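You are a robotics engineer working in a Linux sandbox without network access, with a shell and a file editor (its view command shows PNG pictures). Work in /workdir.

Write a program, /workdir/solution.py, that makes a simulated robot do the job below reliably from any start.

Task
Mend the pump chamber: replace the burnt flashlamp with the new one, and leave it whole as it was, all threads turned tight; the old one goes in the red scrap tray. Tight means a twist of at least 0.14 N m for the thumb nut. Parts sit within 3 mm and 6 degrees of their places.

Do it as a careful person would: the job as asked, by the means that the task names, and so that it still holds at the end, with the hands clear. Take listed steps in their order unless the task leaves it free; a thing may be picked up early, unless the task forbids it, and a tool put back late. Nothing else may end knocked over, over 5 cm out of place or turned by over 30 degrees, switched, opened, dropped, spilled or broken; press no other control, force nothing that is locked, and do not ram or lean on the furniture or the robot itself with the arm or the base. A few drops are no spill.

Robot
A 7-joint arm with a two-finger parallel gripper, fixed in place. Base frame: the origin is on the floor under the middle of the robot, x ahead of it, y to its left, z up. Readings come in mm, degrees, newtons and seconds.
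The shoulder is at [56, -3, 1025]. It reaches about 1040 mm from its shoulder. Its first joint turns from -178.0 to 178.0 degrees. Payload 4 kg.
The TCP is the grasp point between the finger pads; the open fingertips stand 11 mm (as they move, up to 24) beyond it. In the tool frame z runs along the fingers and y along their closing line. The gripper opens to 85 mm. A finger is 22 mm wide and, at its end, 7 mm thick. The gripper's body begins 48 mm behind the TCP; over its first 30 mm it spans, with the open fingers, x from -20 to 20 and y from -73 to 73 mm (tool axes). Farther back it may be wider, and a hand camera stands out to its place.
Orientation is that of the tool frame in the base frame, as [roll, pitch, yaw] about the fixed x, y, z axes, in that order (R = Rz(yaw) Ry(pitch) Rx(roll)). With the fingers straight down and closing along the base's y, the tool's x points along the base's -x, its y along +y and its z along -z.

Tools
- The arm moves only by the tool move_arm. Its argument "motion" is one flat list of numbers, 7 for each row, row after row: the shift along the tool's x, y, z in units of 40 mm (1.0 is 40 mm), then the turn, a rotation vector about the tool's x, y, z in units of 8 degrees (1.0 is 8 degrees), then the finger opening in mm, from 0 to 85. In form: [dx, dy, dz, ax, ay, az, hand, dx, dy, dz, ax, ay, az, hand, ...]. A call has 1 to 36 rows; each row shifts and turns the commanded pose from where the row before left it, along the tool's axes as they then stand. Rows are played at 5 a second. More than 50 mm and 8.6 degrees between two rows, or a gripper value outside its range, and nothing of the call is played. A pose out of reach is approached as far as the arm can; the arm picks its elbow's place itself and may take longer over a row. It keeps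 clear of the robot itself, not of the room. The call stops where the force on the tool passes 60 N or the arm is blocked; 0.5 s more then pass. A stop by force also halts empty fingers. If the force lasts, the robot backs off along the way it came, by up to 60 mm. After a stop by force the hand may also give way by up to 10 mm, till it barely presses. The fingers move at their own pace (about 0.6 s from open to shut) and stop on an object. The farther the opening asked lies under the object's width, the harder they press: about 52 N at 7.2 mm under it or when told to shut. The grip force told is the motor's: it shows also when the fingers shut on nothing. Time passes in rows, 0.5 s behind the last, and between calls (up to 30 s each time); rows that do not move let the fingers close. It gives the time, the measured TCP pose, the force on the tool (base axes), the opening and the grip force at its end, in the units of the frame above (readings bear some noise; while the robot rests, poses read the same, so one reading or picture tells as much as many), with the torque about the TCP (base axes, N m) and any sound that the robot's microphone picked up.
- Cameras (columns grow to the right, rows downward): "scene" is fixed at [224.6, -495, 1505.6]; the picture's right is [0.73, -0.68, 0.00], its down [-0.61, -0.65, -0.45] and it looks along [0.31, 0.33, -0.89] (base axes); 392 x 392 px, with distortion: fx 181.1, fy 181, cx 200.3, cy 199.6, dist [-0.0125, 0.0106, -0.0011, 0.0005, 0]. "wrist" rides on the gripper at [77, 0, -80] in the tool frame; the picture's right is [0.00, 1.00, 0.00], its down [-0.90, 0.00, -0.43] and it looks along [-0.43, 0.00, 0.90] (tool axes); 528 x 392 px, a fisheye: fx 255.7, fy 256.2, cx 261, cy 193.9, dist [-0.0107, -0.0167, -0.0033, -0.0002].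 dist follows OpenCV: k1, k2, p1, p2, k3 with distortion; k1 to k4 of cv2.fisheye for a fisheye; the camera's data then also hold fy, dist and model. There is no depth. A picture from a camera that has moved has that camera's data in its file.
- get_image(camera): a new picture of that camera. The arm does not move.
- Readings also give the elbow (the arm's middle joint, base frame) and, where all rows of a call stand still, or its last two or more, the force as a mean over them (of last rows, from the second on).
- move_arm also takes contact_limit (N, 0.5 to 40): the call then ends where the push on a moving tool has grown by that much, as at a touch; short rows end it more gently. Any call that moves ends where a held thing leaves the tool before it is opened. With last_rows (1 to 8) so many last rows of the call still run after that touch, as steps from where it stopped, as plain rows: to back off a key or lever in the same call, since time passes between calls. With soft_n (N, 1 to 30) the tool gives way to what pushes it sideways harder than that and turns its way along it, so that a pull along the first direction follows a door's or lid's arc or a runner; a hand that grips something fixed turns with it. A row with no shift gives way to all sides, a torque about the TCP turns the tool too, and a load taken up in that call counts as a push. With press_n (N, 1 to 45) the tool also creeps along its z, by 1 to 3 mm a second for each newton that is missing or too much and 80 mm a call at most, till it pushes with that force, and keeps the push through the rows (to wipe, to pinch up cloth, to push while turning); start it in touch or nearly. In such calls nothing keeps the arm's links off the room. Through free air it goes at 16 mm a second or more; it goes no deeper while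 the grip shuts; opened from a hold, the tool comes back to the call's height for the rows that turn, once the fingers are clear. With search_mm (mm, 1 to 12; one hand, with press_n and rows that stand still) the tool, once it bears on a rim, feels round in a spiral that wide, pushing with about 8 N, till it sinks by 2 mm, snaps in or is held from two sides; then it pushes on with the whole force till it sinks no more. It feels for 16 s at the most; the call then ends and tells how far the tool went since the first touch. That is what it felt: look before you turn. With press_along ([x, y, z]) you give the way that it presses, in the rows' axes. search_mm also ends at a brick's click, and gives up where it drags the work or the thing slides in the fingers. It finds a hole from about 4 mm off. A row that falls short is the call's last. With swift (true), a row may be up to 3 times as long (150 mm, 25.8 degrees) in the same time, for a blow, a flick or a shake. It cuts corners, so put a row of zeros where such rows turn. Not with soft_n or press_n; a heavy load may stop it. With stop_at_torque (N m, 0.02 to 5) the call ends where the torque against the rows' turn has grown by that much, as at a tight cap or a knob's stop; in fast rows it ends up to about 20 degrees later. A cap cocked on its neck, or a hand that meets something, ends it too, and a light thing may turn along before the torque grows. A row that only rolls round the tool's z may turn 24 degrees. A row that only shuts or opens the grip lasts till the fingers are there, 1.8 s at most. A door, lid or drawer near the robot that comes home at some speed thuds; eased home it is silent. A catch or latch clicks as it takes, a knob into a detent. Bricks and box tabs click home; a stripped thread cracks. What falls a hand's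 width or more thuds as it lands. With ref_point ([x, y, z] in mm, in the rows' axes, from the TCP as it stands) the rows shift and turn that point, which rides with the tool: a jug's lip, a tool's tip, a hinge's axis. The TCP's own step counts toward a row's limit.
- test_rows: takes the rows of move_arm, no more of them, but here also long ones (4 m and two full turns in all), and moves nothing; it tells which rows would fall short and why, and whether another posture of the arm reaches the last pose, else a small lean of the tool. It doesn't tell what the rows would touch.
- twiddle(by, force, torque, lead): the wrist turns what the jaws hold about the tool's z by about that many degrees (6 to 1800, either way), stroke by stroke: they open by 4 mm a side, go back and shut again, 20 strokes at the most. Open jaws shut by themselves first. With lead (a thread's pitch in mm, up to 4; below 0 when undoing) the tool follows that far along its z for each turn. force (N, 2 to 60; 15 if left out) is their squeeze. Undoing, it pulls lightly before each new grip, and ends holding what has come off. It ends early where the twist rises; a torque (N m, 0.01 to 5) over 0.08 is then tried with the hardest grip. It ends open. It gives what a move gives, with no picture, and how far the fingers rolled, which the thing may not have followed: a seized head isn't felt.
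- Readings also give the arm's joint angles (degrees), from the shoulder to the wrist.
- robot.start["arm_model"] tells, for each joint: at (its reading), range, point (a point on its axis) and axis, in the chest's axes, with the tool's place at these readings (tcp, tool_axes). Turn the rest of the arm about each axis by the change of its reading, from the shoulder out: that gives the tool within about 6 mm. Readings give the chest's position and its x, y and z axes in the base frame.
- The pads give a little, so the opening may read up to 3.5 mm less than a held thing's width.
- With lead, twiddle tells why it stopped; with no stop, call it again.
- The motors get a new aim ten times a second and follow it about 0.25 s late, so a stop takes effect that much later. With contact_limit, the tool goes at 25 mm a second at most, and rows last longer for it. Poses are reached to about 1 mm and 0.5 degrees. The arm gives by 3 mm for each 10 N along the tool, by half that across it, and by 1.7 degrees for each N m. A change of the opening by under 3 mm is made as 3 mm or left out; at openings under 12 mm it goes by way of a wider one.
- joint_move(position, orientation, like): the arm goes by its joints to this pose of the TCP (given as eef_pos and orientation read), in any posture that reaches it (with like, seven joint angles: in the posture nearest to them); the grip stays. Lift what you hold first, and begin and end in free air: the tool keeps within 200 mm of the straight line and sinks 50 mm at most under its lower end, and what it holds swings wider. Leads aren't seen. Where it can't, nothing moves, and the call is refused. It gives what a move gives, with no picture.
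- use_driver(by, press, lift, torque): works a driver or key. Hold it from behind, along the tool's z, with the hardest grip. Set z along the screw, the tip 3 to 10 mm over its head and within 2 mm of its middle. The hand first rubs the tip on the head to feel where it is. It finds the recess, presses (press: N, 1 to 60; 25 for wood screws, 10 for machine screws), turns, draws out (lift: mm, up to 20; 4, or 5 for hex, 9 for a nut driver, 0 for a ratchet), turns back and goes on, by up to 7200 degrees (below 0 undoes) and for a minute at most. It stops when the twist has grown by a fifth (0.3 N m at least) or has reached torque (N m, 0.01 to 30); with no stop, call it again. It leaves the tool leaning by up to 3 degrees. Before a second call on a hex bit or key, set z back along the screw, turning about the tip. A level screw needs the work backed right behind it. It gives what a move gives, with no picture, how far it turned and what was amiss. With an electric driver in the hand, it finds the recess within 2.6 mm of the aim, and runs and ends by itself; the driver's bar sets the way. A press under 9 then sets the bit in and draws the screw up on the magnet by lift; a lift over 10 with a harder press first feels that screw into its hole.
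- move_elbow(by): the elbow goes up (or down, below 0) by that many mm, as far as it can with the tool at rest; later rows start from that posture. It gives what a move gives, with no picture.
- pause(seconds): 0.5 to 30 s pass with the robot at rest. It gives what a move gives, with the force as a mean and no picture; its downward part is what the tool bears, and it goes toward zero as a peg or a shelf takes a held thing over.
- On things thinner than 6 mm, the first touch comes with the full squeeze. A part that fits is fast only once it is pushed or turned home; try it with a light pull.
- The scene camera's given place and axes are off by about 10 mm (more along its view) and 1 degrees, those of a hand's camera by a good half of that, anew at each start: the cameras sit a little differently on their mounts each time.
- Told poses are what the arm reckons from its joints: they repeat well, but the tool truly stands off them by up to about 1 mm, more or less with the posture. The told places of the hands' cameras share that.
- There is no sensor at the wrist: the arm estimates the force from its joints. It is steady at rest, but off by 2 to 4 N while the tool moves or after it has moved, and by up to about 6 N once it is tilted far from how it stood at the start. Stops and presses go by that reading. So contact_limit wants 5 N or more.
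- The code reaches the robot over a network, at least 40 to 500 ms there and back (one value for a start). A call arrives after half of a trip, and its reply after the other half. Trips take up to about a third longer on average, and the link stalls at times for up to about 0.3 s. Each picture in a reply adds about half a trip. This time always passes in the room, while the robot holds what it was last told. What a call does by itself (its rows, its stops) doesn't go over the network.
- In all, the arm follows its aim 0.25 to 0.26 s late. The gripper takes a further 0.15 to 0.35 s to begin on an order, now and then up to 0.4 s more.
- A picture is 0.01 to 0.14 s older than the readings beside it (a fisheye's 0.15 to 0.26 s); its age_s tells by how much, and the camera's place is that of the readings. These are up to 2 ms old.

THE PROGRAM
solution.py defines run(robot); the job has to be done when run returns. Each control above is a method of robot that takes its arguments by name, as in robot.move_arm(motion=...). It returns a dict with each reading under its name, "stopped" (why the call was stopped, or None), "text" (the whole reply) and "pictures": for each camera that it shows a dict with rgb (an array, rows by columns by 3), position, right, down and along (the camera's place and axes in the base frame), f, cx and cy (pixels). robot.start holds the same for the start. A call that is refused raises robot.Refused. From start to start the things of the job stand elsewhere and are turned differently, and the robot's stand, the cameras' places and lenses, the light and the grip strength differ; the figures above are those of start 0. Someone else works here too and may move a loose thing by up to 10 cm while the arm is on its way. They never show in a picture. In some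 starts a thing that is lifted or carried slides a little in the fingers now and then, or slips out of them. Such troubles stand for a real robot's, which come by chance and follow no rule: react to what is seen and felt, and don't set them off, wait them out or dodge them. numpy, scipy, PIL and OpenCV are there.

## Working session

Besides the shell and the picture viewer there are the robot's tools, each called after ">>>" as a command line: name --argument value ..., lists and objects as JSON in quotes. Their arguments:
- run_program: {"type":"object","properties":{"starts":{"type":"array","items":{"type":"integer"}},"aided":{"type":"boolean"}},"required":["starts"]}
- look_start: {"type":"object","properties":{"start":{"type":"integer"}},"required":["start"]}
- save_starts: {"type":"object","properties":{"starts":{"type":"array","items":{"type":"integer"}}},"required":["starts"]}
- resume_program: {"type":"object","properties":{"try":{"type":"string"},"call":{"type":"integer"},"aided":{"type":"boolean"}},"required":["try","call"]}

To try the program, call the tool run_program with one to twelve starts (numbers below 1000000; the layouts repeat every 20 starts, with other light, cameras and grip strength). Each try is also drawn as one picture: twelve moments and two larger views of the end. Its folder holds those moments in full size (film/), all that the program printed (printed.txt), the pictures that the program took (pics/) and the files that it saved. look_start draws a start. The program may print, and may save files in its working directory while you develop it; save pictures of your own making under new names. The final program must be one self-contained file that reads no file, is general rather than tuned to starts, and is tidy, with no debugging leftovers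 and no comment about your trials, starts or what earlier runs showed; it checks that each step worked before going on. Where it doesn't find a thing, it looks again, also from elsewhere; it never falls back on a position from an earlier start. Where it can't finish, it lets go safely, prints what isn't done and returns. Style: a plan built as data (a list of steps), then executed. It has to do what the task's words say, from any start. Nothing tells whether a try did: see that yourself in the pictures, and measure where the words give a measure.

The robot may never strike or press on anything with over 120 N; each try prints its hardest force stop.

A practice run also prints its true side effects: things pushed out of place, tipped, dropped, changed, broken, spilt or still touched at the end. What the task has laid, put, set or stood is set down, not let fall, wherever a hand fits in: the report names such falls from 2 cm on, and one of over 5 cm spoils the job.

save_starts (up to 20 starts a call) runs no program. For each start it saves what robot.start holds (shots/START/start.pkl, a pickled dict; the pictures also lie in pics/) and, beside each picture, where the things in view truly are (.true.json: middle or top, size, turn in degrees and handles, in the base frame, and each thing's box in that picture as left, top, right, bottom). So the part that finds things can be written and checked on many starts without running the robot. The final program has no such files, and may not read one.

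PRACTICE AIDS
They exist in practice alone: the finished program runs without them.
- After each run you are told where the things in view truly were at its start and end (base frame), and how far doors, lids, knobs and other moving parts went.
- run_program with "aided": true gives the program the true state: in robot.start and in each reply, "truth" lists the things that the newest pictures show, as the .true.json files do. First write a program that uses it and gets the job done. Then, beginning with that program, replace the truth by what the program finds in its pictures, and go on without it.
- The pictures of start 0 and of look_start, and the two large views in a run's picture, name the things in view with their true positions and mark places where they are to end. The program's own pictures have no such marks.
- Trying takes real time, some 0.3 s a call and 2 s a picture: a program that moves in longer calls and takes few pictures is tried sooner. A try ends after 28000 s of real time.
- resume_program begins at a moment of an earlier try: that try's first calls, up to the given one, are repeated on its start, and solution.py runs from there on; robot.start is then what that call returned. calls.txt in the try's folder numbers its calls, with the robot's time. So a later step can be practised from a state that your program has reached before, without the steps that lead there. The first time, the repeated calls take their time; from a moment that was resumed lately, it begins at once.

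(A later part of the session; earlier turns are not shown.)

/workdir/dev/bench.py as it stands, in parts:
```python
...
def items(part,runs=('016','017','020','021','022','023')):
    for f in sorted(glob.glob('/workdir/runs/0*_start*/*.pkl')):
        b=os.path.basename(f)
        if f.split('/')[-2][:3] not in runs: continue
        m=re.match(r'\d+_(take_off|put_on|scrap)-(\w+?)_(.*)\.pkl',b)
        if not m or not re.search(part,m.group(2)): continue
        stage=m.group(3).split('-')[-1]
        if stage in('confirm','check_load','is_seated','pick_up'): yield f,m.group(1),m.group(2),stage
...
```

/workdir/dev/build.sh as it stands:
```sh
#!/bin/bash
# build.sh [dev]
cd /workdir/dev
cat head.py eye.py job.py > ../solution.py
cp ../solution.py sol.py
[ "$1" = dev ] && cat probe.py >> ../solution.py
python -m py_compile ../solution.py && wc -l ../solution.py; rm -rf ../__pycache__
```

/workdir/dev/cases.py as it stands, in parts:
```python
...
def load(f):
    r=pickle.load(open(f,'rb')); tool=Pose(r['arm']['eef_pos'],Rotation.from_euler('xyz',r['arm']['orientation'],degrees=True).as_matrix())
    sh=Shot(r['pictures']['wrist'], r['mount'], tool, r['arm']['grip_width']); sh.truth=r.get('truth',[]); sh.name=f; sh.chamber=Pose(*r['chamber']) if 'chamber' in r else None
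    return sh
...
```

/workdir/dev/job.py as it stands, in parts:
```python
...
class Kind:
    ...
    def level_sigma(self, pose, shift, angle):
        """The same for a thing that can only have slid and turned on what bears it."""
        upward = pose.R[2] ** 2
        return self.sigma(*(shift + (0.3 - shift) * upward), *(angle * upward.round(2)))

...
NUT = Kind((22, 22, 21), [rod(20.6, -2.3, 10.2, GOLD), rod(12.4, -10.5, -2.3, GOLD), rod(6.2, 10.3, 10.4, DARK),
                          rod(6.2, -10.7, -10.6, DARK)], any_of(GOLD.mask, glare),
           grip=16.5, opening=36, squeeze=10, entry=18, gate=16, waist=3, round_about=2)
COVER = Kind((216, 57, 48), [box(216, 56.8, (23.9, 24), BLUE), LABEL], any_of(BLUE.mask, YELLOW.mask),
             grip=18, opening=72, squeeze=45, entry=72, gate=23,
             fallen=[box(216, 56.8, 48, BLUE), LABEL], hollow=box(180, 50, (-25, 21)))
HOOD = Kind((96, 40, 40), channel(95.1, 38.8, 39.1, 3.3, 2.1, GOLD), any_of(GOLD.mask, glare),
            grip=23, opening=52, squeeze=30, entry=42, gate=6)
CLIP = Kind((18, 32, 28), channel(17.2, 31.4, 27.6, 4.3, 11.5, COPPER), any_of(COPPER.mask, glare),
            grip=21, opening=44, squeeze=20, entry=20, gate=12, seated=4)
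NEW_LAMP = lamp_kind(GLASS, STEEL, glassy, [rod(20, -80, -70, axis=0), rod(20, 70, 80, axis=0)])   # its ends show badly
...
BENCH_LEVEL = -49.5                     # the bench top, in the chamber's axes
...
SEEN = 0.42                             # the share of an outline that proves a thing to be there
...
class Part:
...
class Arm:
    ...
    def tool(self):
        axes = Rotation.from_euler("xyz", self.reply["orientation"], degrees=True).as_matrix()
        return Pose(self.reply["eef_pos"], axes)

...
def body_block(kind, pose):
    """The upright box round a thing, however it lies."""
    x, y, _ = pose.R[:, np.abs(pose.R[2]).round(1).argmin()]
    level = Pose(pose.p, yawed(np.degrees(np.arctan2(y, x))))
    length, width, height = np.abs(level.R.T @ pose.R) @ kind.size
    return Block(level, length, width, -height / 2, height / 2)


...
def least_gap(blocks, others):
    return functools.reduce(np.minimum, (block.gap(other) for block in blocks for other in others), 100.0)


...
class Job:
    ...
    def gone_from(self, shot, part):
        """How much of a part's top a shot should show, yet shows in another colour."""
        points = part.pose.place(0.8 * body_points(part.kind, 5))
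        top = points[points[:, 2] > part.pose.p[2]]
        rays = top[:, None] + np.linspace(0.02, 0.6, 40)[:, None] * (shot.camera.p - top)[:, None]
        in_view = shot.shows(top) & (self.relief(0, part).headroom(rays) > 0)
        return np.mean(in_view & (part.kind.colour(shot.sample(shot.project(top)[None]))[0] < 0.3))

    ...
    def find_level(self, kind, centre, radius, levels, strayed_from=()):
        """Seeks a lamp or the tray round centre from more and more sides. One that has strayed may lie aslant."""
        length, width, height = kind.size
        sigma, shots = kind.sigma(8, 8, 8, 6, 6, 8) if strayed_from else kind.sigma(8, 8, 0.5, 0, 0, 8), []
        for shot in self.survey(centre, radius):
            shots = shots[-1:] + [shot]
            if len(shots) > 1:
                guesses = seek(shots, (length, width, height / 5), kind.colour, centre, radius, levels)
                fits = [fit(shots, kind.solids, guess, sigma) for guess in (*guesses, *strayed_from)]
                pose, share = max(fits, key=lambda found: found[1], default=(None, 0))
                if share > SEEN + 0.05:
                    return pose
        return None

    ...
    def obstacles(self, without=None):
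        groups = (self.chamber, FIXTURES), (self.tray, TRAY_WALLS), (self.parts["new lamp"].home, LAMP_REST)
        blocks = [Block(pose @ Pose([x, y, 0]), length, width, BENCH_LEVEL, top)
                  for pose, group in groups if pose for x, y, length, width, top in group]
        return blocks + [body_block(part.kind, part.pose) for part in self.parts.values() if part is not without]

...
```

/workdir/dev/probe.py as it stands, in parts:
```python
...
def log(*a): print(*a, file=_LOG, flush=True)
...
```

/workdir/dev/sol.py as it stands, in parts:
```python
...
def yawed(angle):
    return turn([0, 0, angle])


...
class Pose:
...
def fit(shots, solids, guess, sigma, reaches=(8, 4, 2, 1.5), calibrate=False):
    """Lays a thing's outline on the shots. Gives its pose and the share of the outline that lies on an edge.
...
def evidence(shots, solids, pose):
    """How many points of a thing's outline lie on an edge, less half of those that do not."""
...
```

```bash
cd /workdir/dev; cat > d5.py <<'EOF'
import glob,re,numpy as np,collections
S=collections.defaultdict(list)
for f in sorted(glob.glob('/workdir/runs/0[12]*_start*/log.txt')):
    cur=[]; key=None
    for l in list(open(f))+['']:
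        m=re.match(r'\s+fit (\S*find_level) share (\S+)',l)
        if m: cur.append(float(m.group(2))); key=m.group(1)
        elif cur: S[key].append(max(cur)); cur=[]
for k,v in S.items(): print(k,len(v),np.sort(v)[:12])
EOF
python d5.py; grep -h "take_stock" /workdir/runs/020_start{130,150,170}/log.txt | cut -c1-110 | awk '{print $4}' | tr '\n' ' '; grep -n "search\|TROUBLE" /workdir/runs/020_start130/log.txt | cut -c1-150 | head -5
```

```text
1.00 0.96 0.96 0.90 0.44 0.42 0.92 1.00 1.00 0.27 0.75 0.97 1.00 0.88 1.00 0.93 0.93 0.95 0.97 1.00 0.51 0.70 0.00 1.00 0.96 0.29 0.85 0.92 0.83 0.96 0.90 0.72 0.76 0.62 0.75 0.78 1.00 0.40 0.83 0.62 0.97 1.00 0.00 0.83 0.00 0.86 1.00 0.30 0.86 0.92 0.88 0.96 0.89 0.85 0.96 0.92 0.94 0.96 0.84 0.89 0.96 0.89 0.93 0.96 0.94 0.94 0.96 0.84 318:  fit reach_for.search.find_level.fit share 0.64 step [-0.3 0.7 -0.9 -0.0 0.1 -1.1] at [483.9 -288.0 925.6] yaw 114.9 
319:  fit reach_for.search.find_level.fit share 0.04 step [-0.4 2.1 9.2 0.0 -8.7 -3.4] at [482.7 -328.8 915.7] yaw 112.6 
320:  fit reach_for.search.find_level.fit share 0.01 step [-6.0 3.6 -7.3 -0.0 2.1 2.9] at [364.6 -373.3 959.1] yaw 90.9 
321:  fit reach_for.search.find_level.fit share 0.13 step [-0.8 0.8 -2.8 0.0 2.9 -0.9] at [353.6 -340.3 933.7] yaw 91.1 
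322:  fit reach_for.search.find_level.fit share 0.30 step [-4.1 -1.8 6.4 -0.0 0.4 2.6] at [412.1 -175.7 962.9] yaw 90.6 
```

```bash
cd /workdir/dev; sed -i 's/(\\S\*find_level) share/(\\S*find_level)\\S* share/' d5.py; python d5.py; grep -n "take_stock" /workdir/runs/020_start{130,150,170}/log.txt | grep -E "share 0\.[0-2]" | cut -c15-170;  grep -n "pic " /workdir/runs/020_start130/log.txt | sed -n '60,100p' | cut -c1-100 | grep -n "newlamp" | head -20
```

```text
find_tray.find_on_bench.find_level 52 [0.66 0.66 0.66 0.67 0.68 0.68 0.68 0.68 0.68 0.69 0.7  0.7 ]
find_new_lamp.find_on_bench.find_level 29 [0.48 0.49 0.49 0.52 0.54 0.55 0.55 0.56 0.56 0.57 0.57 0.59]
in_tray.search.find_level 23 [0.79 0.83 0.89 0.9  0.9  0.9  0.92 0.92 0.93 0.93 0.93 0.94]
fetch.search.find_level 1 [0.82]
reach_for.search.find_level 19 [0.21 0.26 0.3  0.41 0.42 0.43 0.46 0.47 0.47 0.48 0.48 0.49]
020_start130/log.txt:390:  fit approach.confirm.take_stock.fit share 0.27 step [-0.7 0.1 -0.0 -0.0 0.0 -0.4] at [401.1 -371.8 924.5] yaw 89.9 
020_start150/log.txt:304:  fit approach.confirm.take_stock.fit share 0.00 step [0.0 0.0 0.0 0.0 0.0 0.0] at [501.3 -184.3 914.1] yaw 89.6 
020_start150/log.txt:340:  fit approach.confirm.take_stock.fit share 0.29 step [0.5 -0.9 -0.0 -0.0 0.0 0.1] at [403.1 -373.1 924.0] yaw 89.9 
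020_start170/log.txt:394:  fit approach.confirm.take_stock.fit share 0.00 step [0.1 0.2 0.0 0.0 0.0 -0.2] at [403.0 -373.0 924.4] yaw 89.8 
020_start170/log.txt:396:  fit approach.confirm.take_stock.fit share 0.00 step [0.0 0.0 0.0 0.0 0.0 0.0] at [500.7 -185.0 915.1] yaw 90.5 
1:298:  pic 060_put_on-newlamp_fetch-reach_for-approach-confirm
2:306:  pic 061_put_on-newlamp_fetch-reach_for-approach-confirm
3:309:  pic 062_put_on-newlamp_fetch-reach_for-approach-confirm
4:315:  pic 063_put_on-newlamp_find_level-survey-view_from_above-look_from
5:317:  pic 064_put_on-newlamp_find_level-survey-view_from_above-look_from
6:329:  pic 065_put_on-newlamp_fetch-reach_for-approach-confirm
7:332:  pic 066_put_on-newlamp_fetch-reach_for-approach-confirm
8:338:  pic 067_put_on-newlamp_find_level-survey-view_from_above-look_from
9:340:  pic 068_put_on-newlamp_find_level-survey-view_from_above-look_from
10:352:  pic 069_put_on-newlamp_fetch-reach_for-approach-confirm
11:355:  pic 070_put_on-newlamp_fetch-reach_for-approach-confirm
12:358:  pic 071_put_on-newlamp_fetch-reach_for-approach-confirm
13:361:  pic 072_put_on-newlamp_put_on-fetch-reach_for-pick_up
14:366:  pic 073_put_on-newlamp_put_on-insert-check_load
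15:378:  pic 074_put_on-newlamp_put_on-is_seated
```

```bash
cd /workdir/dev; cat > d6.py <<'EOF'
from cases import *
f=sorted(glob.glob('/workdir/runs/020_start130/060_*.pkl'))[0]
sh=load(f)
for t in sh.truth: print({k:v for k,v in t.items() if k not in('box',)})
EOF
python d6.py | cut -c1-200; sed -n 384,396p /workdir/runs/020_start130/log.txt | cut -c1-150
```

```text
{'name': 'new flashlamp', 'centre': [484.0, -289.0, 926.0], 'size': [154.0, 12.0, 12.0], 'yaw': -65.0, 'tilt': 0, 'foot_top_z': [920.0, 932.0]}
{'name': 'reflector hood', 'centre': [394.0, -179.0, 921.0], 'size': [96.0, 40.0, 40.0], 'yaw': -90.0, 'tilt': 1, 'foot_top_z': [900.0, 941.0]}
{'name': 'chamber cover', 'centre': [401.0, -372.0, 924.0], 'size': [216.0, 57.0, 48.0], 'yaw': -90.0, 'tilt': 0, 'foot_top_z': [900.0, 948.0]}
{'name': 'contact clip', 'centre': [495.0, -150.0, 915.0], 'size': [18.0, 32.0, 28.0], 'yaw': -90.0, 'tilt': 0, 'foot_top_z': [901.0, 929.0]}
{'name': 'thumb nut', 'centre': [555.0, -220.0, 910.0], 'size': [22.0, 22.0, 21.0], 'yaw': 92.0, 'tilt': 0, 'foot_top_z': [900.0, 921.0]}
{'name': 'contact clip', 'centre': [551.0, -258.0, 914.0], 'size': [18.0, 32.0, 28.0], 'yaw': -90.0, 'tilt': 0, 'foot_top_z': [900.0, 928.0]}
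{'name': 'thumb nut', 'centre': [555.0, -180.0, 910.0], 'size': [22.0, 22.0, 21.0], 'yaw': 89.0, 'tilt': 0, 'foot_top_z': [900.0, 921.0]}
{'name': 'red scrap tray', 'top': [432.0, -18.0, 905.0], 'size': [188.0, 78.0], 'yaw': -91.0}
{'name': 'lamp rest', 'centre': [484.0, -289.0, 914.0], 'size': [170.0, 50.0, 29.0], 'yaw': -65.0, 'tilt': 0, 'foot_top_z': [900.0, 929.0]}
{'name': 'long steel post', 'centre': [670.0, -190.0, 952.0], 'size': [13.0, 13.0, 105.0], 'yaw': -90.0, 'tilt': 0, 'foot_top_z': [900.0, 1005.0]}
{'name': 'short steel post', 'centre': [740.0, -230.0, 940.0], 'size': [13.0, 13.0, 80.0], 'yaw': -90.0, 'tilt': 0, 'foot_top_z': [900.0, 980.0]}
{'name': 'grey glass filter', 'centre': [750.0, -321.0, 931.0], 'size': [6.0, 50.0, 50.0], 'yaw': -90.0, 'tilt': 0, 'foot_top_z': [906.0, 956.0]}
{'name': 'red glass filter', 'centre': [750.0, -356.0, 931.0], 'size': [6.0, 50.0, 50.0], 'yaw': -90.0, 'tilt': 0, 'foot_top_z': [906.0, 956.0]}
{'name': 'filter rack', 'centre': [750.0, -350.0, 913.0], 'size': [130.0, 80.0, 26.0], 'yaw': -90.0, 'tilt': 0, 'foot_top_z': [900.0, 926.0]}
{'name': 'scrap tray', 'centre': [432.0, -18.0, 912.0], 'size': [200.0, 90.0, 22.0], 'yaw': -91.0, 'tilt': 0, 'foot_top_z': [901.0, 923.0]}
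{'name': 'blue glass filter', 'centre': [750.0, -391.0, 931.0], 'size': [6.0, 50.0, 50.0], 'yaw': -90.0, 'tilt': 0, 'foot_top_z': [906.0, 956.0]}
    reach_for.approach.travel.set_fingers 720.6 [551.6 -257.1 1035.9] [179.9 0.0 -90.2] F [0 0 -0] w 44.0 0.0  
    approach.travel.go.follow 721.8 [551.8 -257.9 998.6] [179.9 0.0 -90.2] F [0 1 1] w 43.5 0.1  
  pic 075_put_on-rightclip_fetch-reach_for-approach-confirm
  fit reach_for.approach.confirm.fit share 1.00 step [-1.0 0.5 0.1 -0.0 0.0 0.5] at [550.9 -258.8 914.6] yaw 90.3 
  fit approach.confirm.take_stock.fit share 1.00 step [-1.2 0.3 -0.0 0.0 0.0 0.0] at [554.1 -220.4 911.0] yaw 89.8 
  fit approach.confirm.take_stock.fit share 1.00 step [-1.3 0.6 -0.0 0.0 0.0 0.0] at [554.4 -180.4 911.0] yaw 90.1 
  fit approach.confirm.take_stock.fit share 0.27 step [-0.7 0.1 -0.0 -0.0 0.0 -0.4] at [401.1 -371.8 924.5] yaw 89.9 
  fit approach.confirm.take_stock.fit share 0.75 step [1.4 1.0 -0.0 -0.0 -0.0 1.5] at [493.3 -148.4 914.5] yaw 91.1 
    reach_for.approach.go.follow 724.2 [551.6 -258.2 964.4] [179.9 0.0 -89.7] F [1 2 1] w 43.5 0.0  
  pic 076_put_on-rightclip_fetch-reach_for-approach-confirm
  fit reach_for.approach.confirm.fit share 0.96 step [0.0 -0.1 0.1 -0.0 0.0 0.2] at [551.0 -258.7 914.7] yaw 90.5 
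    reach_for.approach.go.follow 726.3 [550.8 -258.7 936.1] [179.9 0.0 -89.2] F [1 1 -0] w 43.5 0.0  
  pic 077_put_on-rightclip_fetch-reach_for-approach-confirm
```

```bash
cd /workdir/dev; cat > d6.py <<'EOF'
from cases import *
import types
K={'reflector hood':HOOD,'chamber cover':COVER,'contact clip':CLIP,'thumb nut':NUT}
rng=np.random.default_rng(0); rows=[]
for d in sorted(glob.glob('/workdir/runs/0*_start*')):
    if d.split('/')[-1][:3] not in ('016','017','020'): continue
    fs=sorted(glob.glob(d+'/*.pkl')); prev=''
    for f in fs:
        first='approach-confirm' in f and 'approach-confirm' not in prev; prev=f
        if not first: continue
        sh=load(f); job=Job(types.SimpleNamespace(start={})); job.chamber=sh.chamber; job.bench=sh.chamber.p[2]+BENCH_LEVEL
        parts={}
        for i,t in enumerate(sh.truth):
            if t['name'] in K and t['tilt']<3: parts[str(i)]=Part(t['name'],K[t['name']],seat=sh.chamber,pose=Pose(np.add(t['centre'],[0,0,.5]),yawed(t['yaw'])))
        parts['new lamp']=Part('l',NEW_LAMP,pose=Pose([0,0,0]),seat=sh.chamber); job.parts=parts
        for p in list(parts.values())[:-1]:
            if p.pose.p[2]>job.bench+30: continue
            dist=np.linalg.norm((p.pose.p-sh.tool.p)[:2])
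            if not 15<dist<120+p.kind.size[0]/2: continue
            true=p.pose
            for moved in (0,1):
                if moved:
                    a=rng.uniform(0,360); p.pose=Pose(true.p+yawed(a)@[rng.uniform(30,100),0,0],true.R@yawed(rng.normal(0,10)))
                    if least_gap([body_block(p.kind,p.pose)],job.obstacles(p))<3: p.pose=true; continue
                pose,share=fit([sh],p.solids,p.pose,p.kind.level_sigma(p.pose,5,5))
                rows.append((moved,share,job.gone_from(sh,p),evidence([sh],p.solids,pose),p.name,f[14:28]+f.split('/')[-1][:3]))
                p.pose=true
pickle.dump(rows,open('/tmp/d6.pkl','wb'))
EOF
time python d6.py; python - <<'EOF'
import pickle,numpy as np
rows=pickle.load(open('/tmp/d6.pkl','rb'))
st=[r for r in rows if not r[0]]; mv=[r for r in rows if r[0]]
print(len(st),len(mv))
for r in st:
    if r[1]<0.3 and r[2]>0.08: print('%.2f %.2f %.0f'%r[1:4],r[4:])
for name,rule in {'now':lambda r:r[1]<.3 and r[2]>.17,'ev<0':lambda r:r[1]<.3 and r[2]>.17 and r[3]<0,'gone>.3':lambda r:r[1]<.3 and r[2]>.3}.items():
    print(name,'false lost',sum(map(rule,st)),'caught',sum(map(rule,mv)))
print('moved but share>SEEN',[(round(r[1],2),r[3],r[4]) for r in mv if r[1]>.42])
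EOF
```

```text
804 351
0.00 0.13 2 ('contact clip', '016_start77/32322')
0.00 0.10 -3 ('contact clip', '016_start77/32329')
0.00 0.14 -0 ('contact clip', '016_start77/35356')
0.21 0.15 226 ('chamber cover', '017_start124/0094')
0.30 0.15 224 ('chamber cover', '017_start124/1114')
0.26 0.11 245 ('chamber cover', '017_start124/1135')
0.27 0.17 -2 ('contact clip', '017_start127/1102')
now false lost 0 caught 252
ev<0 false lost 0 caught 236
gone>.3 false lost 0 caught 216
moved but share>SEEN [(np.float64(0.85), np.float64(6.0), 'chamber cover')]
real	0m43.272s
user	0m41.738s
sys	0m0.863s
```

```bash
cd /workdir/dev; python - <<'EOF'
j=open('job.py').read()
def sub(s,a,b):
    assert s.count(a)==1,(s.count(a),a)
    return s.replace(a,b)
j=sub(j,'''                pose, share = max(fits, key=lambda found: found[1], default=(None, 0))
                if share > SEEN + 0.05:
                    return pose
''','''                poses = [pose for pose, share in fits if share > 0.5]
                if poses:
                    return max(poses, key=lambda pose: evidence(shots, kind.solids, pose))
''')
open('job.py','w').write(j)
EOF
./build.sh dev; cat sm.sh; df -h /workdir | tail -1; du -sh /workdir/runs
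```

```text
1718 ../solution.py
#!/bin/bash
# summary of a run number
for d in /workdir/runs/$1_start*; do
  echo "## ${d##*/} $(grep -c '^  pic' $d/log.txt) pics; $(tail -1 $d/log.txt | cut -c1-80)"
  grep -E "TOUCH put_on" $d/log.txt | sed 's/put_on-//' | awk '{if($2!=p){printf "%s%s:", (p?" | ":"   "), $2; p=$2}; printf " %s", $4} END{print ""}'
  grep -E "TROUBLE|CRASH" $d/log.txt | cut -c1-140 | uniq -c
  grep -E "^  fit .*search" $d/log.txt | awk '{print $2}' | sed 's/.search.*//' | uniq | tr '\n' ' ' | sed 's/^/   searches: /'; echo
done
/dev/vda        252G  6.7G   75G   9% /
5.2G	/workdir/runs
```

>>> run_program --starts '[130,132,150,170,136,137,138,139]' --aided true

```text
start 130: the program ran to its end; ended at 1631 s after 400 calls; force stops 0; side effects: none; picture: runs/021_start130/film.png
truly, at the start (base frame, mm): new flashlamp middle [484.0, -289.0, 926.0], turned -65.0 degrees; chamber cover middle [560.0, -10.0, 950.0], turned -90.0 degrees; thumb nut middle [560.0, 89.0, 984.0], turned -90.0 degrees; thumb nut middle [560.0, -109.0, 984.0], turned -90.0 degrees; red scrap tray top [432.0, -18.0, 905.0], turned -91.0 degrees; scrap tray middle [432.0, -18.0, 912.0], turned -91.0 degrees; laser safety glasses middle [722.0, -30.0, 925.0], turned -80.0 degrees
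truly, at the end (base frame, mm): chamber cover middle [560.0, -11.0, 950.0], turned -90.0 degrees; thumb nut middle [560.0, 89.0, 984.0], turned 77.0 degrees; thumb nut middle [560.0, -109.0, 984.0], turned 57.0 degrees; burnt flashlamp middle [433.0, -18.0, 911.0], turned -91.0 degrees; red scrap tray top [432.0, -18.0, 905.0], turned -91.0 degrees; scrap tray middle [432.0, -18.0, 912.0], turned -91.0 degrees; lamp rest middle [483.0, -289.0, 914.0], turned -65.0 degrees; laser safety glasses middle [722.0, -30.0, 925.0], turned -80.0 degrees; long steel post middle [670.0, -190.0, 952.0], turned -90.0 degrees
truly, parts that move: laser power knob turns from 0 (shut) to 270 (open) degrees: 135 at the start, 135 to 135 on the way, 135 at the end; laser switch turns from 0 (shut) to 90 (open) degrees: 0 at the start, 0 to 0 on the way, 0 at the end; filter wheel turns from 0 (shut) to 270 (open) degrees: 0 at the start, 0 to 0 on the way, 0 at the end; post holder thumbscrew turns from 0 (shut) to 360 (open) degrees: 0 at the start, 0 to 0 on the way, 0 at the end
The flashlamp is replaced, the chamber is whole and the burnt lamp lies in the scrap tray.

start 132: the program ran to its end; ended at 1333 s after 416 calls; force stops 0; side effects: none; picture: runs/021_start132/film.png
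truly, at the start (base frame, mm): new flashlamp middle [533.0, -176.0, 926.0], turned -84.0 degrees; chamber cover middle [660.0, 90.0, 950.0], turned -90.0 degrees; thumb nut middle [660.0, 189.0, 984.0], turned -90.0 degrees; thumb nut middle [660.0, -9.0, 984.0], turned -90.0 degrees; red scrap tray top [671.0, -185.0, 904.0], turned -91.0 degrees; lamp rest middle [533.0, -176.0, 914.0], turned -84.0 degrees; scrap tray middle [671.0, -185.0, 911.0], turned -91.0 degrees
truly, at the end (base frame, mm): chamber cover middle [660.0, 89.0, 950.0], turned -90.0 degrees; thumb nut middle [660.0, 189.0, 984.0], turned 81.0 degrees; thumb nut middle [660.0, -9.0, 984.0], turned 58.0 degrees; burnt flashlamp middle [669.0, -186.0, 910.0], turned -91.0 degrees; red scrap tray top [671.0, -185.0, 904.0], turned -91.0 degrees; lamp rest middle [533.0, -176.0, 914.0], turned -84.0 degrees; laser safety glasses middle [822.0, 70.0, 925.0], turned -80.0 degrees; long steel post middle [770.0, -90.0, 952.0], turned -90.0 degrees; scrap tray middle [671.0, -185.0, 911.0], turned -91.0 degrees
truly, parts that move: laser power knob turns from 0 (shut) to 270 (open) degrees: 135 at the start, 135 to 135 on the way, 135 at the end; laser switch turns from 0 (shut) to 90 (open) degrees: 0 at the start, 0 to 0 on the way, 0 at the end; filter wheel turns from 0 (shut) to 270 (open) degrees: 0 at the start, 0 to 0 on the way, 0 at the end; post holder thumbscrew turns from 0 (shut) to 360 (open) degrees: 0 at the start, 0 to 0 on the way, 0 at the end
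The flashlamp is replaced, the chamber is whole and the burnt lamp lies in the scrap tray.

start 150: the program ran to its end; ended at 1390 s after 389 calls; force stops 0; side effects: none; picture: runs/021_start150/film.png
truly, at the start (base frame, mm): new flashlamp middle [484.0, -289.0, 926.0], turned -65.0 degrees; chamber cover middle [560.0, -10.0, 950.0], turned -90.0 degrees; thumb nut middle [560.0, 89.0, 984.0], turned -90.0 degrees; thumb nut middle [560.0, -109.0, 984.0], turned -90.0 degrees; red scrap tray top [432.0, -18.0, 905.0], turned -91.0 degrees; lamp rest middle [484.0, -289.0, 914.0], turned -65.0 degrees; scrap tray middle [432.0, -18.0, 912.0], turned -91.0 degrees; long steel post middle [670.0, -190.0, 952.0], turned -90.0 degrees; short steel post middle [740.0, -230.0, 940.0], turned -90.0 degrees
truly, at the end (base frame, mm): chamber cover middle [560.0, -10.0, 950.0], turned -90.0 degrees; thumb nut middle [560.0, 89.0, 984.0], turned 76.0 degrees; thumb nut middle [560.0, -109.0, 984.0], turned 65.0 degrees; burnt flashlamp middle [433.0, -18.0, 911.0], turned -91.0 degrees; red scrap tray top [432.0, -18.0, 905.0], turned -91.0 degrees; scrap tray middle [432.0, -18.0, 912.0], turned -91.0 degrees; lamp rest middle [484.0, -289.0, 914.0], turned -65.0 degrees; laser safety glasses middle [722.0, -30.0, 925.0], turned -80.0 degrees; long steel post middle [670.0, -190.0, 952.0], turned -90.0 degrees
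truly, parts that move: laser power knob turns from 0 (shut) to 270 (open) degrees: 135 at the start, 135 to 135 on the way, 135 at the end; laser switch turns from 0 (shut) to 90 (open) degrees: 0 at the start, 0 to 0 on the way, 0 at the end; filter wheel turns from 0 (shut) to 270 (open) degrees: 0 at the start, 0 to 0 on the way, 0 at the end; post holder thumbscrew turns from 0 (shut) to 360 (open) degrees: 0 at the start, 0 to 0 on the way, 0 at the end
The flashlamp is replaced, the chamber is whole and the burnt lamp lies in the scrap tray.

start 170: the program ran to its end; ended at 1347 s after 386 calls; force stops 0; side effects: none; picture: runs/021_start170/film.png
truly, at the start (base frame, mm): new flashlamp middle [484.0, -289.0, 926.0], turned -65.0 degrees; chamber cover middle [560.0, -10.0, 950.0], turned -90.0 degrees; thumb nut middle [560.0, 89.0, 984.0], turned -90.0 degrees; thumb nut middle [560.0, -109.0, 984.0], turned -90.0 degrees; red scrap tray top [432.0, -18.0, 905.0], turned -91.0 degrees; scrap tray middle [432.0, -18.0, 912.0], turned -91.0 degrees
truly, at the end (base frame, mm): chamber cover middle [560.0, -10.0, 950.0], turned -90.0 degrees; thumb nut middle [560.0, 89.0, 984.0], turned 75.0 degrees; thumb nut middle [560.0, -109.0, 984.0], turned 73.0 degrees; burnt flashlamp middle [433.0, -18.0, 911.0], turned -91.0 degrees; red scrap tray top [432.0, -18.0, 905.0], turned -91.0 degrees; scrap tray middle [432.0, -18.0, 912.0], turned -91.0 degrees; lamp rest middle [485.0, -288.0, 914.0], turned -65.0 degrees; laser safety glasses middle [722.0, -30.0, 925.0], turned -80.0 degrees; long steel post middle [670.0, -190.0, 952.0], turned -90.0 degrees
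truly, parts that move: laser power knob turns from 0 (shut) to 270 (open) degrees: 135 at the start, 135 to 135 on the way, 135 at the end; laser switch turns from 0 (shut) to 90 (open) degrees: 0 at the start, 0 to 0 on the way, 0 at the end; filter wheel turns from 0 (shut) to 270 (open) degrees: 0 at the start, 0 to 0 on the way, 0 at the end; post holder thumbscrew turns from 0 (shut) to 360 (open) degrees: 0 at the start, 0 to 0 on the way, 0 at the end
The flashlamp is replaced, the chamber is whole and the burnt lamp lies in the scrap tray.

start 136: the program ran to its end; ended at 2305 s after 423 calls; force stops 0; side effects: none; picture: runs/021_start136/film.png
truly, at the start (base frame, mm): new flashlamp middle [398.0, -240.0, 926.0], turned -87.0 degrees; chamber cover middle [510.0, 40.0, 950.0], turned -90.0 degrees; thumb nut middle [510.0, 139.0, 984.0], turned -90.0 degrees; thumb nut middle [510.0, -59.0, 984.0], turned -90.0 degrees; red scrap tray top [536.0, -236.0, 904.0], turned -101.0 degrees; laser safety glasses middle [672.0, 20.0, 925.0], turned -80.0 degrees; long steel post middle [620.0, -140.0, 952.0], turned -90.0 degrees; lamp rest middle [398.0, -240.0, 914.0], turned -87.0 degrees; scrap tray middle [536.0, -236.0, 911.0], turned -101.0 degrees
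truly, at the end (base frame, mm): chamber cover middle [510.0, 40.0, 950.0], turned -90.0 degrees; thumb nut middle [510.0, 139.0, 984.0], turned 66.0 degrees; thumb nut middle [510.0, -59.0, 984.0], turned -123.0 degrees; burnt flashlamp middle [537.0, -235.0, 910.0], turned -100.0 degrees; red scrap tray top [536.0, -236.0, 904.0], turned -101.0 degrees; lamp rest middle [398.0, -240.0, 914.0], turned -87.0 degrees; laser safety glasses middle [672.0, 20.0, 925.0], turned -80.0 degrees; long steel post middle [620.0, -140.0, 952.0], turned -90.0 degrees; scrap tray middle [536.0, -236.0, 911.0], turned -101.0 degrees
truly, parts that move: laser power knob turns from 0 (shut) to 270 (open) degrees: 135 at the start, 135 to 135 on the way, 135 at the end; laser switch turns from 0 (shut) to 90 (open) degrees: 0 at the start, 0 to 0 on the way, 0 at the end; filter wheel turns from 0 (shut) to 270 (open) degrees: 0 at the start, 0 to 0 on the way, 0 at the end; post holder thumbscrew turns from 0 (shut) to 360 (open) degrees: 0 at the start, 0 to 0 on the way, 0 at the end
The flashlamp is replaced, the chamber is whole and the burnt lamp lies in the scrap tray.

start 137: the program ran to its end; ended at 1406 s after 397 calls; force stops 0; side effects: none; picture: runs/021_start137/film.png
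truly, at the start (base frame, mm): new flashlamp middle [520.0, -269.0, 926.0], turned -90.0 degrees; chamber cover middle [660.0, -10.0, 950.0], turned -90.0 degrees; thumb nut middle [660.0, 89.0, 984.0], turned -90.0 degrees; red scrap tray top [642.0, -286.0, 904.0], turned -109.0 degrees
truly, at the end (base frame, mm): chamber cover middle [660.0, -11.0, 950.0], turned -90.0 degrees; thumb nut middle [660.0, 89.0, 984.0], turned 78.0 degrees; thumb nut middle [660.0, -109.0, 984.0], turned 67.0 degrees; burnt flashlamp middle [642.0, -285.0, 910.0], turned -109.0 degrees; red scrap tray top [642.0, -286.0, 904.0], turned -109.0 degrees; lamp rest middle [520.0, -269.0, 914.0], turned -90.0 degrees; laser safety glasses middle [822.0, -30.0, 925.0], turned -80.0 degrees; scrap tray middle [642.0, -286.0, 911.0], turned -109.0 degrees; long steel post middle [770.0, -190.0, 952.0], turned -90.0 degrees
truly, parts that move: laser power knob turns from 0 (shut) to 270 (open) degrees: 135 at the start, 135 to 135 on the way, 135 at the end; laser switch turns from 0 (shut) to 90 (open) degrees: 0 at the start, 0 to 0 on the way, 0 at the end; filter wheel turns from 0 (shut) to 270 (open) degrees: 0 at the start, 0 to 0 on the way, 0 at the end; post holder thumbscrew turns from 0 (shut) to 360 (open) degrees: 0 at the start, 0 to 0 on the way, 0 at the end
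The flashlamp is replaced, the chamber is whole and the burnt lamp lies in the scrap tray.

start 138: the program ran to its end; ended at 1409 s after 395 calls; force stops 0; side effects: none; picture: runs/021_start138/film.png
truly, at the start (base frame, mm): new flashlamp middle [484.0, -381.0, 926.0], turned -67.0 degrees; chamber cover middle [610.0, -60.0, 950.0], turned -90.0 degrees; thumb nut middle [610.0, 39.0, 984.0], turned -90.0 degrees; thumb nut middle [610.0, -159.0, 984.0], turned -90.0 degrees; red scrap tray top [644.0, -335.0, 904.0], turned -93.0 degrees; lamp rest middle [484.0, -381.0, 914.0], turned -67.0 degrees; scrap tray middle [644.0, -335.0, 911.0], turned -93.0 degrees; long steel post middle [720.0, -240.0, 952.0], turned -90.0 degrees
truly, at the end (base frame, mm): chamber cover middle [610.0, -59.0, 950.0], turned -90.0 degrees; thumb nut middle [610.0, 39.0, 984.0], turned 89.0 degrees; thumb nut middle [610.0, -159.0, 984.0], turned 72.0 degrees; burnt flashlamp middle [646.0, -334.0, 910.0], turned -93.0 degrees; red scrap tray top [644.0, -335.0, 904.0], turned -93.0 degrees; laser safety glasses middle [772.0, -80.0, 925.0], turned -80.0 degrees; lamp rest middle [484.0, -381.0, 914.0], turned -67.0 degrees; long steel post middle [720.0, -240.0, 952.0], turned -90.0 degrees; scrap tray middle [644.0, -335.0, 911.0], turned -93.0 degrees
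truly, parts that move: laser power knob turns from 0 (shut) to 270 (open) degrees: 135 at the start, 135 to 135 on the way, 135 at the end; laser switch turns from 0 (shut) to 90 (open) degrees: 0 at the start, 0 to 0 on the way, 0 at the end; post holder thumbscrew turns from 0 (shut) to 360 (open) degrees: 0 at the start, 0 to 0 on the way, 0 at the end
The flashlamp is replaced, the chamber is whole and the burnt lamp lies in the scrap tray.

start 139: the program ran to its end; ended at 1621 s after 429 calls; force stops 0; side effects: none; picture: runs/021_start139/film.png
truly, at the start (base frame, mm): new flashlamp middle [423.0, -255.0, 926.0], turned -101.0 degrees; chamber cover middle [560.0, 40.0, 950.0], turned -90.0 degrees; thumb nut middle [560.0, 139.0, 984.0], turned -90.0 degrees; thumb nut middle [560.0, -59.0, 984.0], turned -90.0 degrees; red scrap tray top [568.0, -242.0, 904.0], turned -82.0 degrees; lamp rest middle [423.0, -255.0, 914.0], turned -101.0 degrees; scrap tray middle [568.0, -242.0, 911.0], turned -82.0 degrees; long steel post middle [670.0, -140.0, 952.0], turned -90.0 degrees
truly, at the end (base frame, mm): chamber cover middle [560.0, 39.0, 950.0], turned -90.0 degrees; thumb nut middle [560.0, 139.0, 984.0], turned -36.0 degrees; thumb nut middle [560.0, -59.0, 984.0], turned 68.0 degrees; burnt flashlamp middle [568.0, -241.0, 910.0], turned -82.0 degrees; red scrap tray top [568.0, -242.0, 904.0], turned -82.0 degrees; lamp rest middle [423.0, -255.0, 914.0], turned -101.0 degrees; laser safety glasses middle [722.0, 20.0, 925.0], turned -80.0 degrees; long steel post middle [670.0, -140.0, 952.0], turned -90.0 degrees; scrap tray middle [568.0, -242.0, 911.0], turned -82.0 degrees
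truly, parts that move: laser power knob turns from 0 (shut) to 270 (open) degrees: 135 at the start, 135 to 135 on the way, 135 at the end; laser switch turns from 0 (shut) to 90 (open) degrees: 0 at the start, 0 to 0 on the way, 0 at the end; post holder thumbscrew turns from 0 (shut) to 360 (open) degrees: 0 at the start, 0 to 0 on the way, 0 at the end
The flashlamp is replaced, the chamber is whole and the burnt lamp lies in the scrap tray.
```

```bash
cd /workdir/dev; ./sm.sh 021; grep -h "fit.*is_seated" /workdir/runs/021_*/log.txt | head -0; for s in 130 132 136 139; do awk '/=== STEP/{st=$3} st=="put_on-newlamp" && /is_seated.fit|TOUCH/' /workdir/runs/021_start$s/log.txt | cut -c1-130; done
```

```text
## 021_start130 132 pics; END
   newlamp: 0.3 | rightclip: 0.6 | leftclip: 0.6 | hood: 0.3 | cover: -0.3 | leftnut: 0.5 | rightnut: 0.6
   searches: in_tray 
## 021_start132 135 pics; END
   newlamp: -0.1 -0.2 | rightclip: 11.0 1.1 | leftclip: 0.9 | hood: 5.4 0.1 | cover: -0.7 | leftnut: 0.7 | rightnut: -0.5
      1 !!! TROUBLE put_on-newlamp the new lamp does not lie in its seat
   searches: reach_for in_tray 
## 021_start136 130 pics; END
   newlamp: 5.4 -0.8 | rightclip: 1.5 | leftclip: 1.5 | hood: 4.9 0.4 | cover: -0.0 | leftnut: 0.9 | rightnut: 0.3 -1.1
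      1 !!! TROUBLE put_on-rightnut the right nut does not come tight
   searches: in_tray 
## 021_start137 127 pics; END
   newlamp: -0.5 | rightclip: 10.4 10.9 11.0 11.1 10.7 1.1 | leftclip: 1.1 | hood: 0.3 | cover: -0.4 | leftnut: 0.5 | rightnut: 0.9
   searches: in_tray 
## 021_start138 126 pics; END
   newlamp: 0.1 | rightclip: 0.5 | leftclip: 10.9 10.2 11.0 1.1 | hood: 5.0 -0.1 | cover: -0.4 | leftnut: 0.1 | rightnut: 0.4
   searches: in_tray 
## 021_start139 132 pics; END
   newlamp: -0.3 | rightclip: 11.0 1.9 | leftclip: 2.1 | hood: 0.7 | cover: 0.3 | leftnut: 0.5 8.9 9.0 8.9 1.0 | rightnut: 0.5
      1 !!! TROUBLE put_on-leftnut the left nut does not come tight
   searches: in_tray 
## 021_start150 124 pics; END
   newlamp: -0.2 | rightclip: 0.6 | leftclip: 10.4 10.2 0.9 | hood: 0.9 | cover: -0.6 | leftnut: -0.9 | rightnut: 0.4
   searches: in_tray 
## 021_start170 124 pics; END
   newlamp: -0.2 | rightclip: 9.6 10.4 0.6 | leftclip: 1.0 | hood: 0.3 | cover: -0.5 | leftnut: 0.8 | rightnut: 0.7
   searches: in_tray 
  TOUCH put_on-newlamp h 0.3 off aim [0.1 -0.1] off seat [0.1 -0.1]
  fit put_on.is_seated.fit share 0.74 step [0.1 0.2 -0.2 -0.0 0.2 0.1] at [559.4 -9.9 950.4] yaw 90.0 
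  fit put_on.is_seated.fit share 0.77 step [0.3 0.3 -0.7 -0.0 0.1 0.1] at [559.3 -9.7 949.9] yaw 90.0 
  TOUCH put_on-newlamp h -0.1 off aim [0.3 -0.0] off seat [0.3 -0.0]
  fit put_on.is_seated.fit share 0.75 step [0.4 -0.2 -1.9 0.0 0.2 0.3] at [660.1 90.7 948.3] yaw 90.3 
  fit put_on.is_seated.fit share 0.86 step [0.3 -0.1 -1.9 0.0 0.8 0.2] at [659.9 90.6 948.4] yaw 90.2 
  fit put_on.is_seated.fit share 0.83 step [0.4 -0.0 -1.9 0.0 0.7 0.1] at [659.9 90.7 948.3] yaw 90.2 
  TOUCH put_on-newlamp h -0.2 off aim [0.3 -0.5] off seat [0.3 -0.5]
  fit put_on.is_seated.fit share 0.84 step [0.6 -0.3 -0.7 -0.0 -0.1 0.3] at [660.1 90.9 949.6] yaw 90.3 
  fit put_on.is_seated.fit share 0.73 step [0.4 -0.2 -1.2 0.0 0.5 0.2] at [660.0 90.8 949.1] yaw 90.3 
  TOUCH put_on-newlamp h 5.4 off aim [0.6 -0.5] off seat [0.6 -0.5]
  TOUCH put_on-newlamp h -0.8 off aim [-0.1 -0.2] off seat [-0.1 -0.2]
  fit put_on.is_seated.fit share 0.71 step [-0.0 -0.1 0.1 -0.0 0.1 0.1] at [510.2 40.0 951.0] yaw 90.1 
  fit put_on.is_seated.fit share 0.70 step [0.2 -0.1 -0.2 0.0 -0.0 0.2] at [510.2 40.2 950.7] yaw 90.1 
  TOUCH put_on-newlamp h -0.3 off aim [-0.8 -0.3] off seat [-0.8 -0.3]
  fit put_on.is_seated.fit share 0.81 step [0.4 -0.1 -0.0 0.0 -0.5 0.5] at [559.5 40.0 951.1] yaw 90.3 
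  fit put_on.is_seated.fit share 0.74 step [0.2 -0.0 0.2 0.0 -0.4 0.6] at [559.4 39.9 951.3] yaw 90.5 
```

```bash
cd /workdir/runs; awk '/=== STEP/{st=$3} st=="put_on-rightnut"' 021_start136/log.txt | grep -v "go.follow\|cross_to.follow" | sed 's/\[-*1[78][0-9.]* -*[0-9.]* /[/' | cut -c1-260 | grep -A100 -m1 TOUCH | head -42
```

```text
  TOUCH put_on-rightnut h 0.3 off aim [-0.3 0.2] off seat [-0.3 0.2]
    put_on.screw_down.twiddle 1290.7 [510.3 -59.8 1006.2] [140.6] F [-1 3 2] w 32.6 0.0  ['fingers rolled: 850.0', 'strokes: 6']
    put_on.screw_down.twiddle 1350.5 [510.2 -59.7 1003.3] [140.6] F [-1 3 1] w 32.6 0.1  ['fingers rolled: 720.0', 'strokes: 5']
    put_on.screw_down.twiddle 1416.9 [510.5 -59.7 1001.5] [-63.2] F [-0 1 -0] w 33.3 0.0 the twist at the wrist rose to the torque asked for ['fingers rolled: 605.0', 'strokes: 6']
    put_on.screw_down.twiddle 1480.1 [509.8 -59.5 1001.7] [-6.3] F [-1 2 -1] w 31.8 0.1  ['fingers rolled: 285.0', 'strokes: 7']
    put_on.screw_down.twiddle 1510.5 [509.9 -59.2 1001.7] [-44.1] F [-1 1 -1] w 31.8 0.0 the twist at the wrist rose to the torque asked for ['fingers rolled: 211.0', 'strokes: 4']
    put_on.screw_down.twiddle 1546.2 [510.2 -59.5 1001.3] [-47.2] F [-0 2 -1] w 31.8 0.2 the twist at the wrist rose to the torque asked for ['fingers rolled: 172.0', 'strokes: 5']
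    put_on.screw_down.twiddle 1607.0 [509.9 -59.6 1000.5] [16.2] F [0 2 0] w 31.8 0.1  ['fingers rolled: 283.0', 'strokes: 7']
    put_on.screw_down.twiddle 1618.8 [509.7 -59.6 1000.4] [11.0] F [-1 2 -1] w 31.8 0.0 the twist at the wrist rose to the torque asked for ['fingers rolled: 1.0', 'strokes: 2']
    put_on.screw_down.twiddle 1685.7 [510.3 -59.3 999.3] [-107.1] F [-1 2 -0] w 31.8 0.0  ['fingers rolled: 467.0', 'strokes: 8']
    put_on.screw_down.twiddle 1697.4 [510.2 -59.6 999.2] [-113.1] F [-2 3 1] w 31.8 0.1 the twist at the wrist rose to the torque asked for ['fingers rolled: 1.0', 'strokes: 2']
    put_on.screw_down.set_fingers 1698.6 [510.1 -59.6 999.3] [-113.1] F [-2 3 1] w 35.9 0.1  
!!! TROUBLE put_on-rightnut the right nut does not come tight
  pic 119_put_on-rightnut_put_on-fetch-reach_for
        truth ('thumb nut', (510.0, 139.0, 984.0), 66.0, 0)
        truth ('thumb nut', (510.0, -59.0, 984.0), 56.0, 0)
  pic 120_put_on-rightnut_reach_for-approach-there-confirm
  fit approach.there.confirm.fit share 0.83 step [0.4 -0.0 0.0 0.0 0.0 0.0] at [509.9 -59.4 985.4] yaw 89.9 
  pic 121_put_on-rightnut_reach_for-approach-there-confirm
  fit approach.there.confirm.fit share 0.84 step [-0.1 -0.3 0.1 0.0 0.0 0.0] at [510.2 -59.5 985.5] yaw 89.9 
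  pic 122_put_on-rightnut_fetch-reach_for-approach-confirm
  fit reach_for.approach.confirm.fit share 0.93 step [-0.4 0.4 0.1 0.0 0.0 0.0] at [509.9 -59.8 985.7] yaw 89.9 
    reach_for.pick_up.unscrew.twiddle 1787.0 [510.4 -59.4 1002.9] [57.6] F [-1 2 -1] w 32.6 0.1 it turns too hard, or the strokes slip, at about 0.40 N m ['fingers rolled: -486.0', 'strokes: 9']
    reach_for.pick_up.unscrew.twiddle 1827.0 [509.6 -59.8 1002.9] [20.0] F [-2 3 -0] w 33.3 0.0 it turns too hard, or the strokes slip, at about 0.35 N m ['fingers rolled: -189.0', 'strokes: 5']
    reach_for.pick_up.unscrew.twiddle 1895.6 [510.1 -59.5 1004.3] [-160.4] F [-1 1 0] w 31.8 0.0  ['fingers rolled: -721.0', 'strokes: 6']
    reach_for.pick_up.unscrew.twiddle 1968.8 [509.8 -59.6 1006.2] [-160.7] F [1 3 -0] w 31.8 0.0  ['fingers rolled: -720.0', 'strokes: 5']
    reach_for.pick_up.unscrew.twiddle 2041.8 [510.3 -59.2 1007.4] [-160.7] F [-1 2 1] w 31.8 0.1  ['fingers rolled: -720.0', 'strokes: 5']
    reach_for.pick_up.unscrew.twiddle 2061.8 [510.6 -58.5 1012.2] [-160.6] F [-2 2 -1] w 21.1 35.3 it has come off its thread and is still held ['fingers rolled: -180.0', 'strokes: 2']
  pic 123_put_on-rightnut_put_on-fetch-reach_for-pick_up
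        truth ('thumb nut', (510.0, -58.0, 995.0), -176.0, 1)
  fit fetch.reach_for.pick_up.fit share 0.75 step [-0.7 -0.1 0.1 0.0 0.0 0.0] at [509.8 -58.9 995.9] yaw 19.4 
  pic 124_put_on-rightnut_put_on-insert-check_load
        truth ('thumb nut', (509.0, -59.0, 1019.0), -105.0, 1)
  fit put_on.insert.check_load.fit share 0.68 step [0.4 0.1 1.1 -0.0 1.6 -0.0] at [509.6 -59.5 1020.3] yaw 90.1 
    put_on.insert.lower_onto.sink 2078.4 [510.3 -59.5 1006.7] [-89.9] F [-0 4 1] w 21.1 35.4 stopped in row 13: the force on the tool changed by as much as was asked; the commanded po 
  TOUCH put_on-rightnut h -1.1 off aim [-0.3 -0.4] off seat [-0.3 -0.4]
    put_on.screw_down.twiddle 2138.3 [510.8 -59.6 1004.3] [-170.7] F [-1 1 -0] w 31.8 0.1  ['fingers rolled: 800.0', 'strokes: 5']
    put_on.screw_down.twiddle 2200.4 [510.8 -60.1 1001.8] [139.6] F [0 2 1] w 31.8 0.1  ['fingers rolled: 770.0', 'strokes: 5']
    put_on.screw_down.twiddle 2266.0 [509.8 -59.0 1000.2] [-50.0] F [1 3 1] w 31.8 0.1 the twist at the wrist rose to the torque asked for ['fingers rolled: 604.0', 'strokes: 6']
    put_on.screw_down.twiddle 2277.9 [509.6 -58.7 1000.2] [-51.5] F [0 3 -0] w 31.8 0.1 the twist at the wrist rose to the torque asked for ['fingers rolled: 2.0', 'strokes: 2']
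    put_on.screw_down.set_fingers 2279.2 [509.6 -58.7 1000.2] [-51.5] F [0 3 -0] w 35.9 0.0  
  pic 125_put_on-rightnut_put_on-is_seated
```

```bash
cd /workdir/runs; awk '/=== STEP/{st=$3} st=="put_on-leftnut"' 021_start139/log.txt | grep -E "twiddle|TOUCH|TROUBLE|check_load.fit|truth \('thumb|pick_up.fit" | sed 's/\[-*1[78][0-9.]* -*[0-9.]* /[/' | cut -c1-250 | head -42
```

```text
        truth ('thumb nut', (431.0, -118.0, 911.0), 87.0, 0)
  fit fetch.reach_for.pick_up.fit share 0.63 step [0.0 0.6 -0.0 0.0 0.0 0.0] at [430.5 -117.9 912.2] yaw 89.7 
        truth ('thumb nut', (560.0, 140.0, 1017.0), 87.0, 0)
  fit put_on.insert.check_load.fit share 0.74 step [0.0 -0.0 -0.6 0.0 1.9 -0.0] at [559.8 140.3 1018.1] yaw 89.7 
  TOUCH put_on-leftnut h 0.5 off aim [-0.1 -0.1] off seat [-0.1 -0.1]
    put_on.screw_down.twiddle 981.0 [560.5 139.3 1009.7] [151.2] F [1 4 1] w 21.7 53.4 the arm has no room for the strokes ['fingers rolled: 96.0', 'strokes: 7']
    put_on.screw_down.twiddle 997.0 [547.6 158.0 998.7] [-28.9] F [-1 1 -1] w 0.0 42.3 the grip shut on nothing ['fingers rolled: 0.0', 'strokes: 0']
    put_on.screw_down.twiddle 999.2 [547.6 158.0 998.7] [-28.9] F [-1 1 -1] w 0.0 41.8 the jaws are shut, and hold nothing ['fingers rolled: 0.0', 'strokes: 0']
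    put_on.screw_down.twiddle 1001.5 [547.6 158.0 998.7] [-28.9] F [-1 1 -1] w 0.0 41.4 the jaws are shut, and hold nothing ['fingers rolled: 0.0', 'strokes: 0']
    put_on.screw_down.twiddle 1003.8 [547.6 158.0 998.7] [-28.9] F [-2 1 -1] w 0.0 42.1 the jaws are shut, and hold nothing ['fingers rolled: 0.0', 'strokes: 0']
    put_on.screw_down.twiddle 1006.0 [547.6 158.0 998.7] [-28.9] F [-1 1 -1] w 0.0 42.0 the jaws are shut, and hold nothing ['fingers rolled: 0.0', 'strokes: 0']
    put_on.screw_down.twiddle 1008.3 [547.6 158.0 998.7] [-28.9] F [-1 1 -1] w 0.0 41.7 the jaws are shut, and hold nothing ['fingers rolled: 0.0', 'strokes: 0']
    put_on.screw_down.twiddle 1010.6 [547.6 158.0 998.7] [-28.9] F [-1 1 -1] w 0.0 41.9 the jaws are shut, and hold nothing ['fingers rolled: 0.0', 'strokes: 0']
    put_on.screw_down.twiddle 1012.9 [547.6 158.0 998.7] [-28.9] F [-1 1 -1] w 0.0 42.1 the jaws are shut, and hold nothing ['fingers rolled: 0.0', 'strokes: 0']
    put_on.screw_down.twiddle 1015.2 [547.6 158.0 998.7] [-28.9] F [-1 1 -1] w 0.0 42.2 the jaws are shut, and hold nothing ['fingers rolled: 0.0', 'strokes: 0']
!!! TROUBLE put_on-leftnut the left nut does not come tight
        truth ('thumb nut', (560.0, 139.0, 990.0), -23.0, 0)
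    reach_for.pick_up.unscrew.twiddle 1040.3 [566.0 137.6 1009.3] [169.8] F [-0 1 -3] w 21.7 53.2 it has come off its thread and is still held ['fingers rolled: -260.0', 'strokes: 2']
        truth ('thumb nut', (560.0, 139.0, 998.0), -121.0, 1)
  fit fetch.reach_for.pick_up.fit share 0.63 step [-1.4 0.6 1.7 0.0 0.0 0.0] at [564.7 138.4 994.5] yaw -10.2 
        truth ('thumb nut', (560.0, 135.0, 1022.0), -21.0, 1)
  fit put_on.insert.check_load.fit share 0.81 step [-2.2 -0.0 2.8 0.0 1.4 -0.0] at [559.4 137.2 1021.9] yaw 90.2 
  TOUCH put_on-leftnut h 8.9 off aim [-0.0 0.1] off seat [-0.0 0.1]
        truth ('thumb nut', (560.0, 137.0, 1012.0), -21.0, 2)
  fit put_on.insert.check_load.fit share 0.88 step [-0.7 -0.0 0.5 0.0 0.3 0.0] at [559.8 137.8 1013.5] yaw 89.7 
  TOUCH put_on-leftnut h 9.0 off aim [-0.2 -0.1] off seat [-0.2 -0.1]
        truth ('thumb nut', (560.0, 136.0, 1013.0), -21.0, 2)
  fit put_on.insert.check_load.fit share 0.87 step [-0.4 -0.0 1.1 -0.0 0.0 0.0] at [559.6 137.3 1013.9] yaw 89.7 
  TOUCH put_on-leftnut h 8.9 off aim [0.3 -0.4] off seat [0.3 0.2]
        truth ('thumb nut', (559.0, 137.0, 1013.0), -20.0, 2)
  fit put_on.insert.check_load.fit share 0.83 step [-1.6 0.1 1.8 -0.0 -0.4 -0.0] at [558.9 137.4 1014.9] yaw 90.2 
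  TOUCH put_on-leftnut h 1.0 off aim [0.7 0.6] off seat [0.7 0.0]
    put_on.screw_down.twiddle 1140.7 [560.2 138.4 1005.1] [179.3] F [-0 1 -2] w 31.8 0.0  ['fingers rolled: 810.0', 'strokes: 6']
    put_on.screw_down.twiddle 1203.4 [558.8 138.9 1005.5] [158.7] F [2 0 -2] w 31.8 0.2  ['fingers rolled: 407.0', 'strokes: 8']
    put_on.screw_down.twiddle 1275.6 [560.0 138.8 1005.8] [178.3] F [0 1 -3] w 32.5 0.1  ['fingers rolled: 880.0', 'strokes: 6']
    put_on.screw_down.twiddle 1299.0 [560.0 138.8 1006.4] [-79.7] F [-1 0 -3] w 32.5 0.0 the twist at the wrist rose to the torque asked for ['fingers rolled: 71.0', 'strokes: 3']
    put_on.screw_down.twiddle 1310.7 [560.1 138.3 1006.6] [-83.6] F [-1 0 -2] w 32.5 0.1 the twist at the wrist rose to the torque asked for ['fingers rolled: 1.0', 'strokes: 2']
        truth ('thumb nut', (560.0, 139.0, 984.0), -36.0, 0)
```

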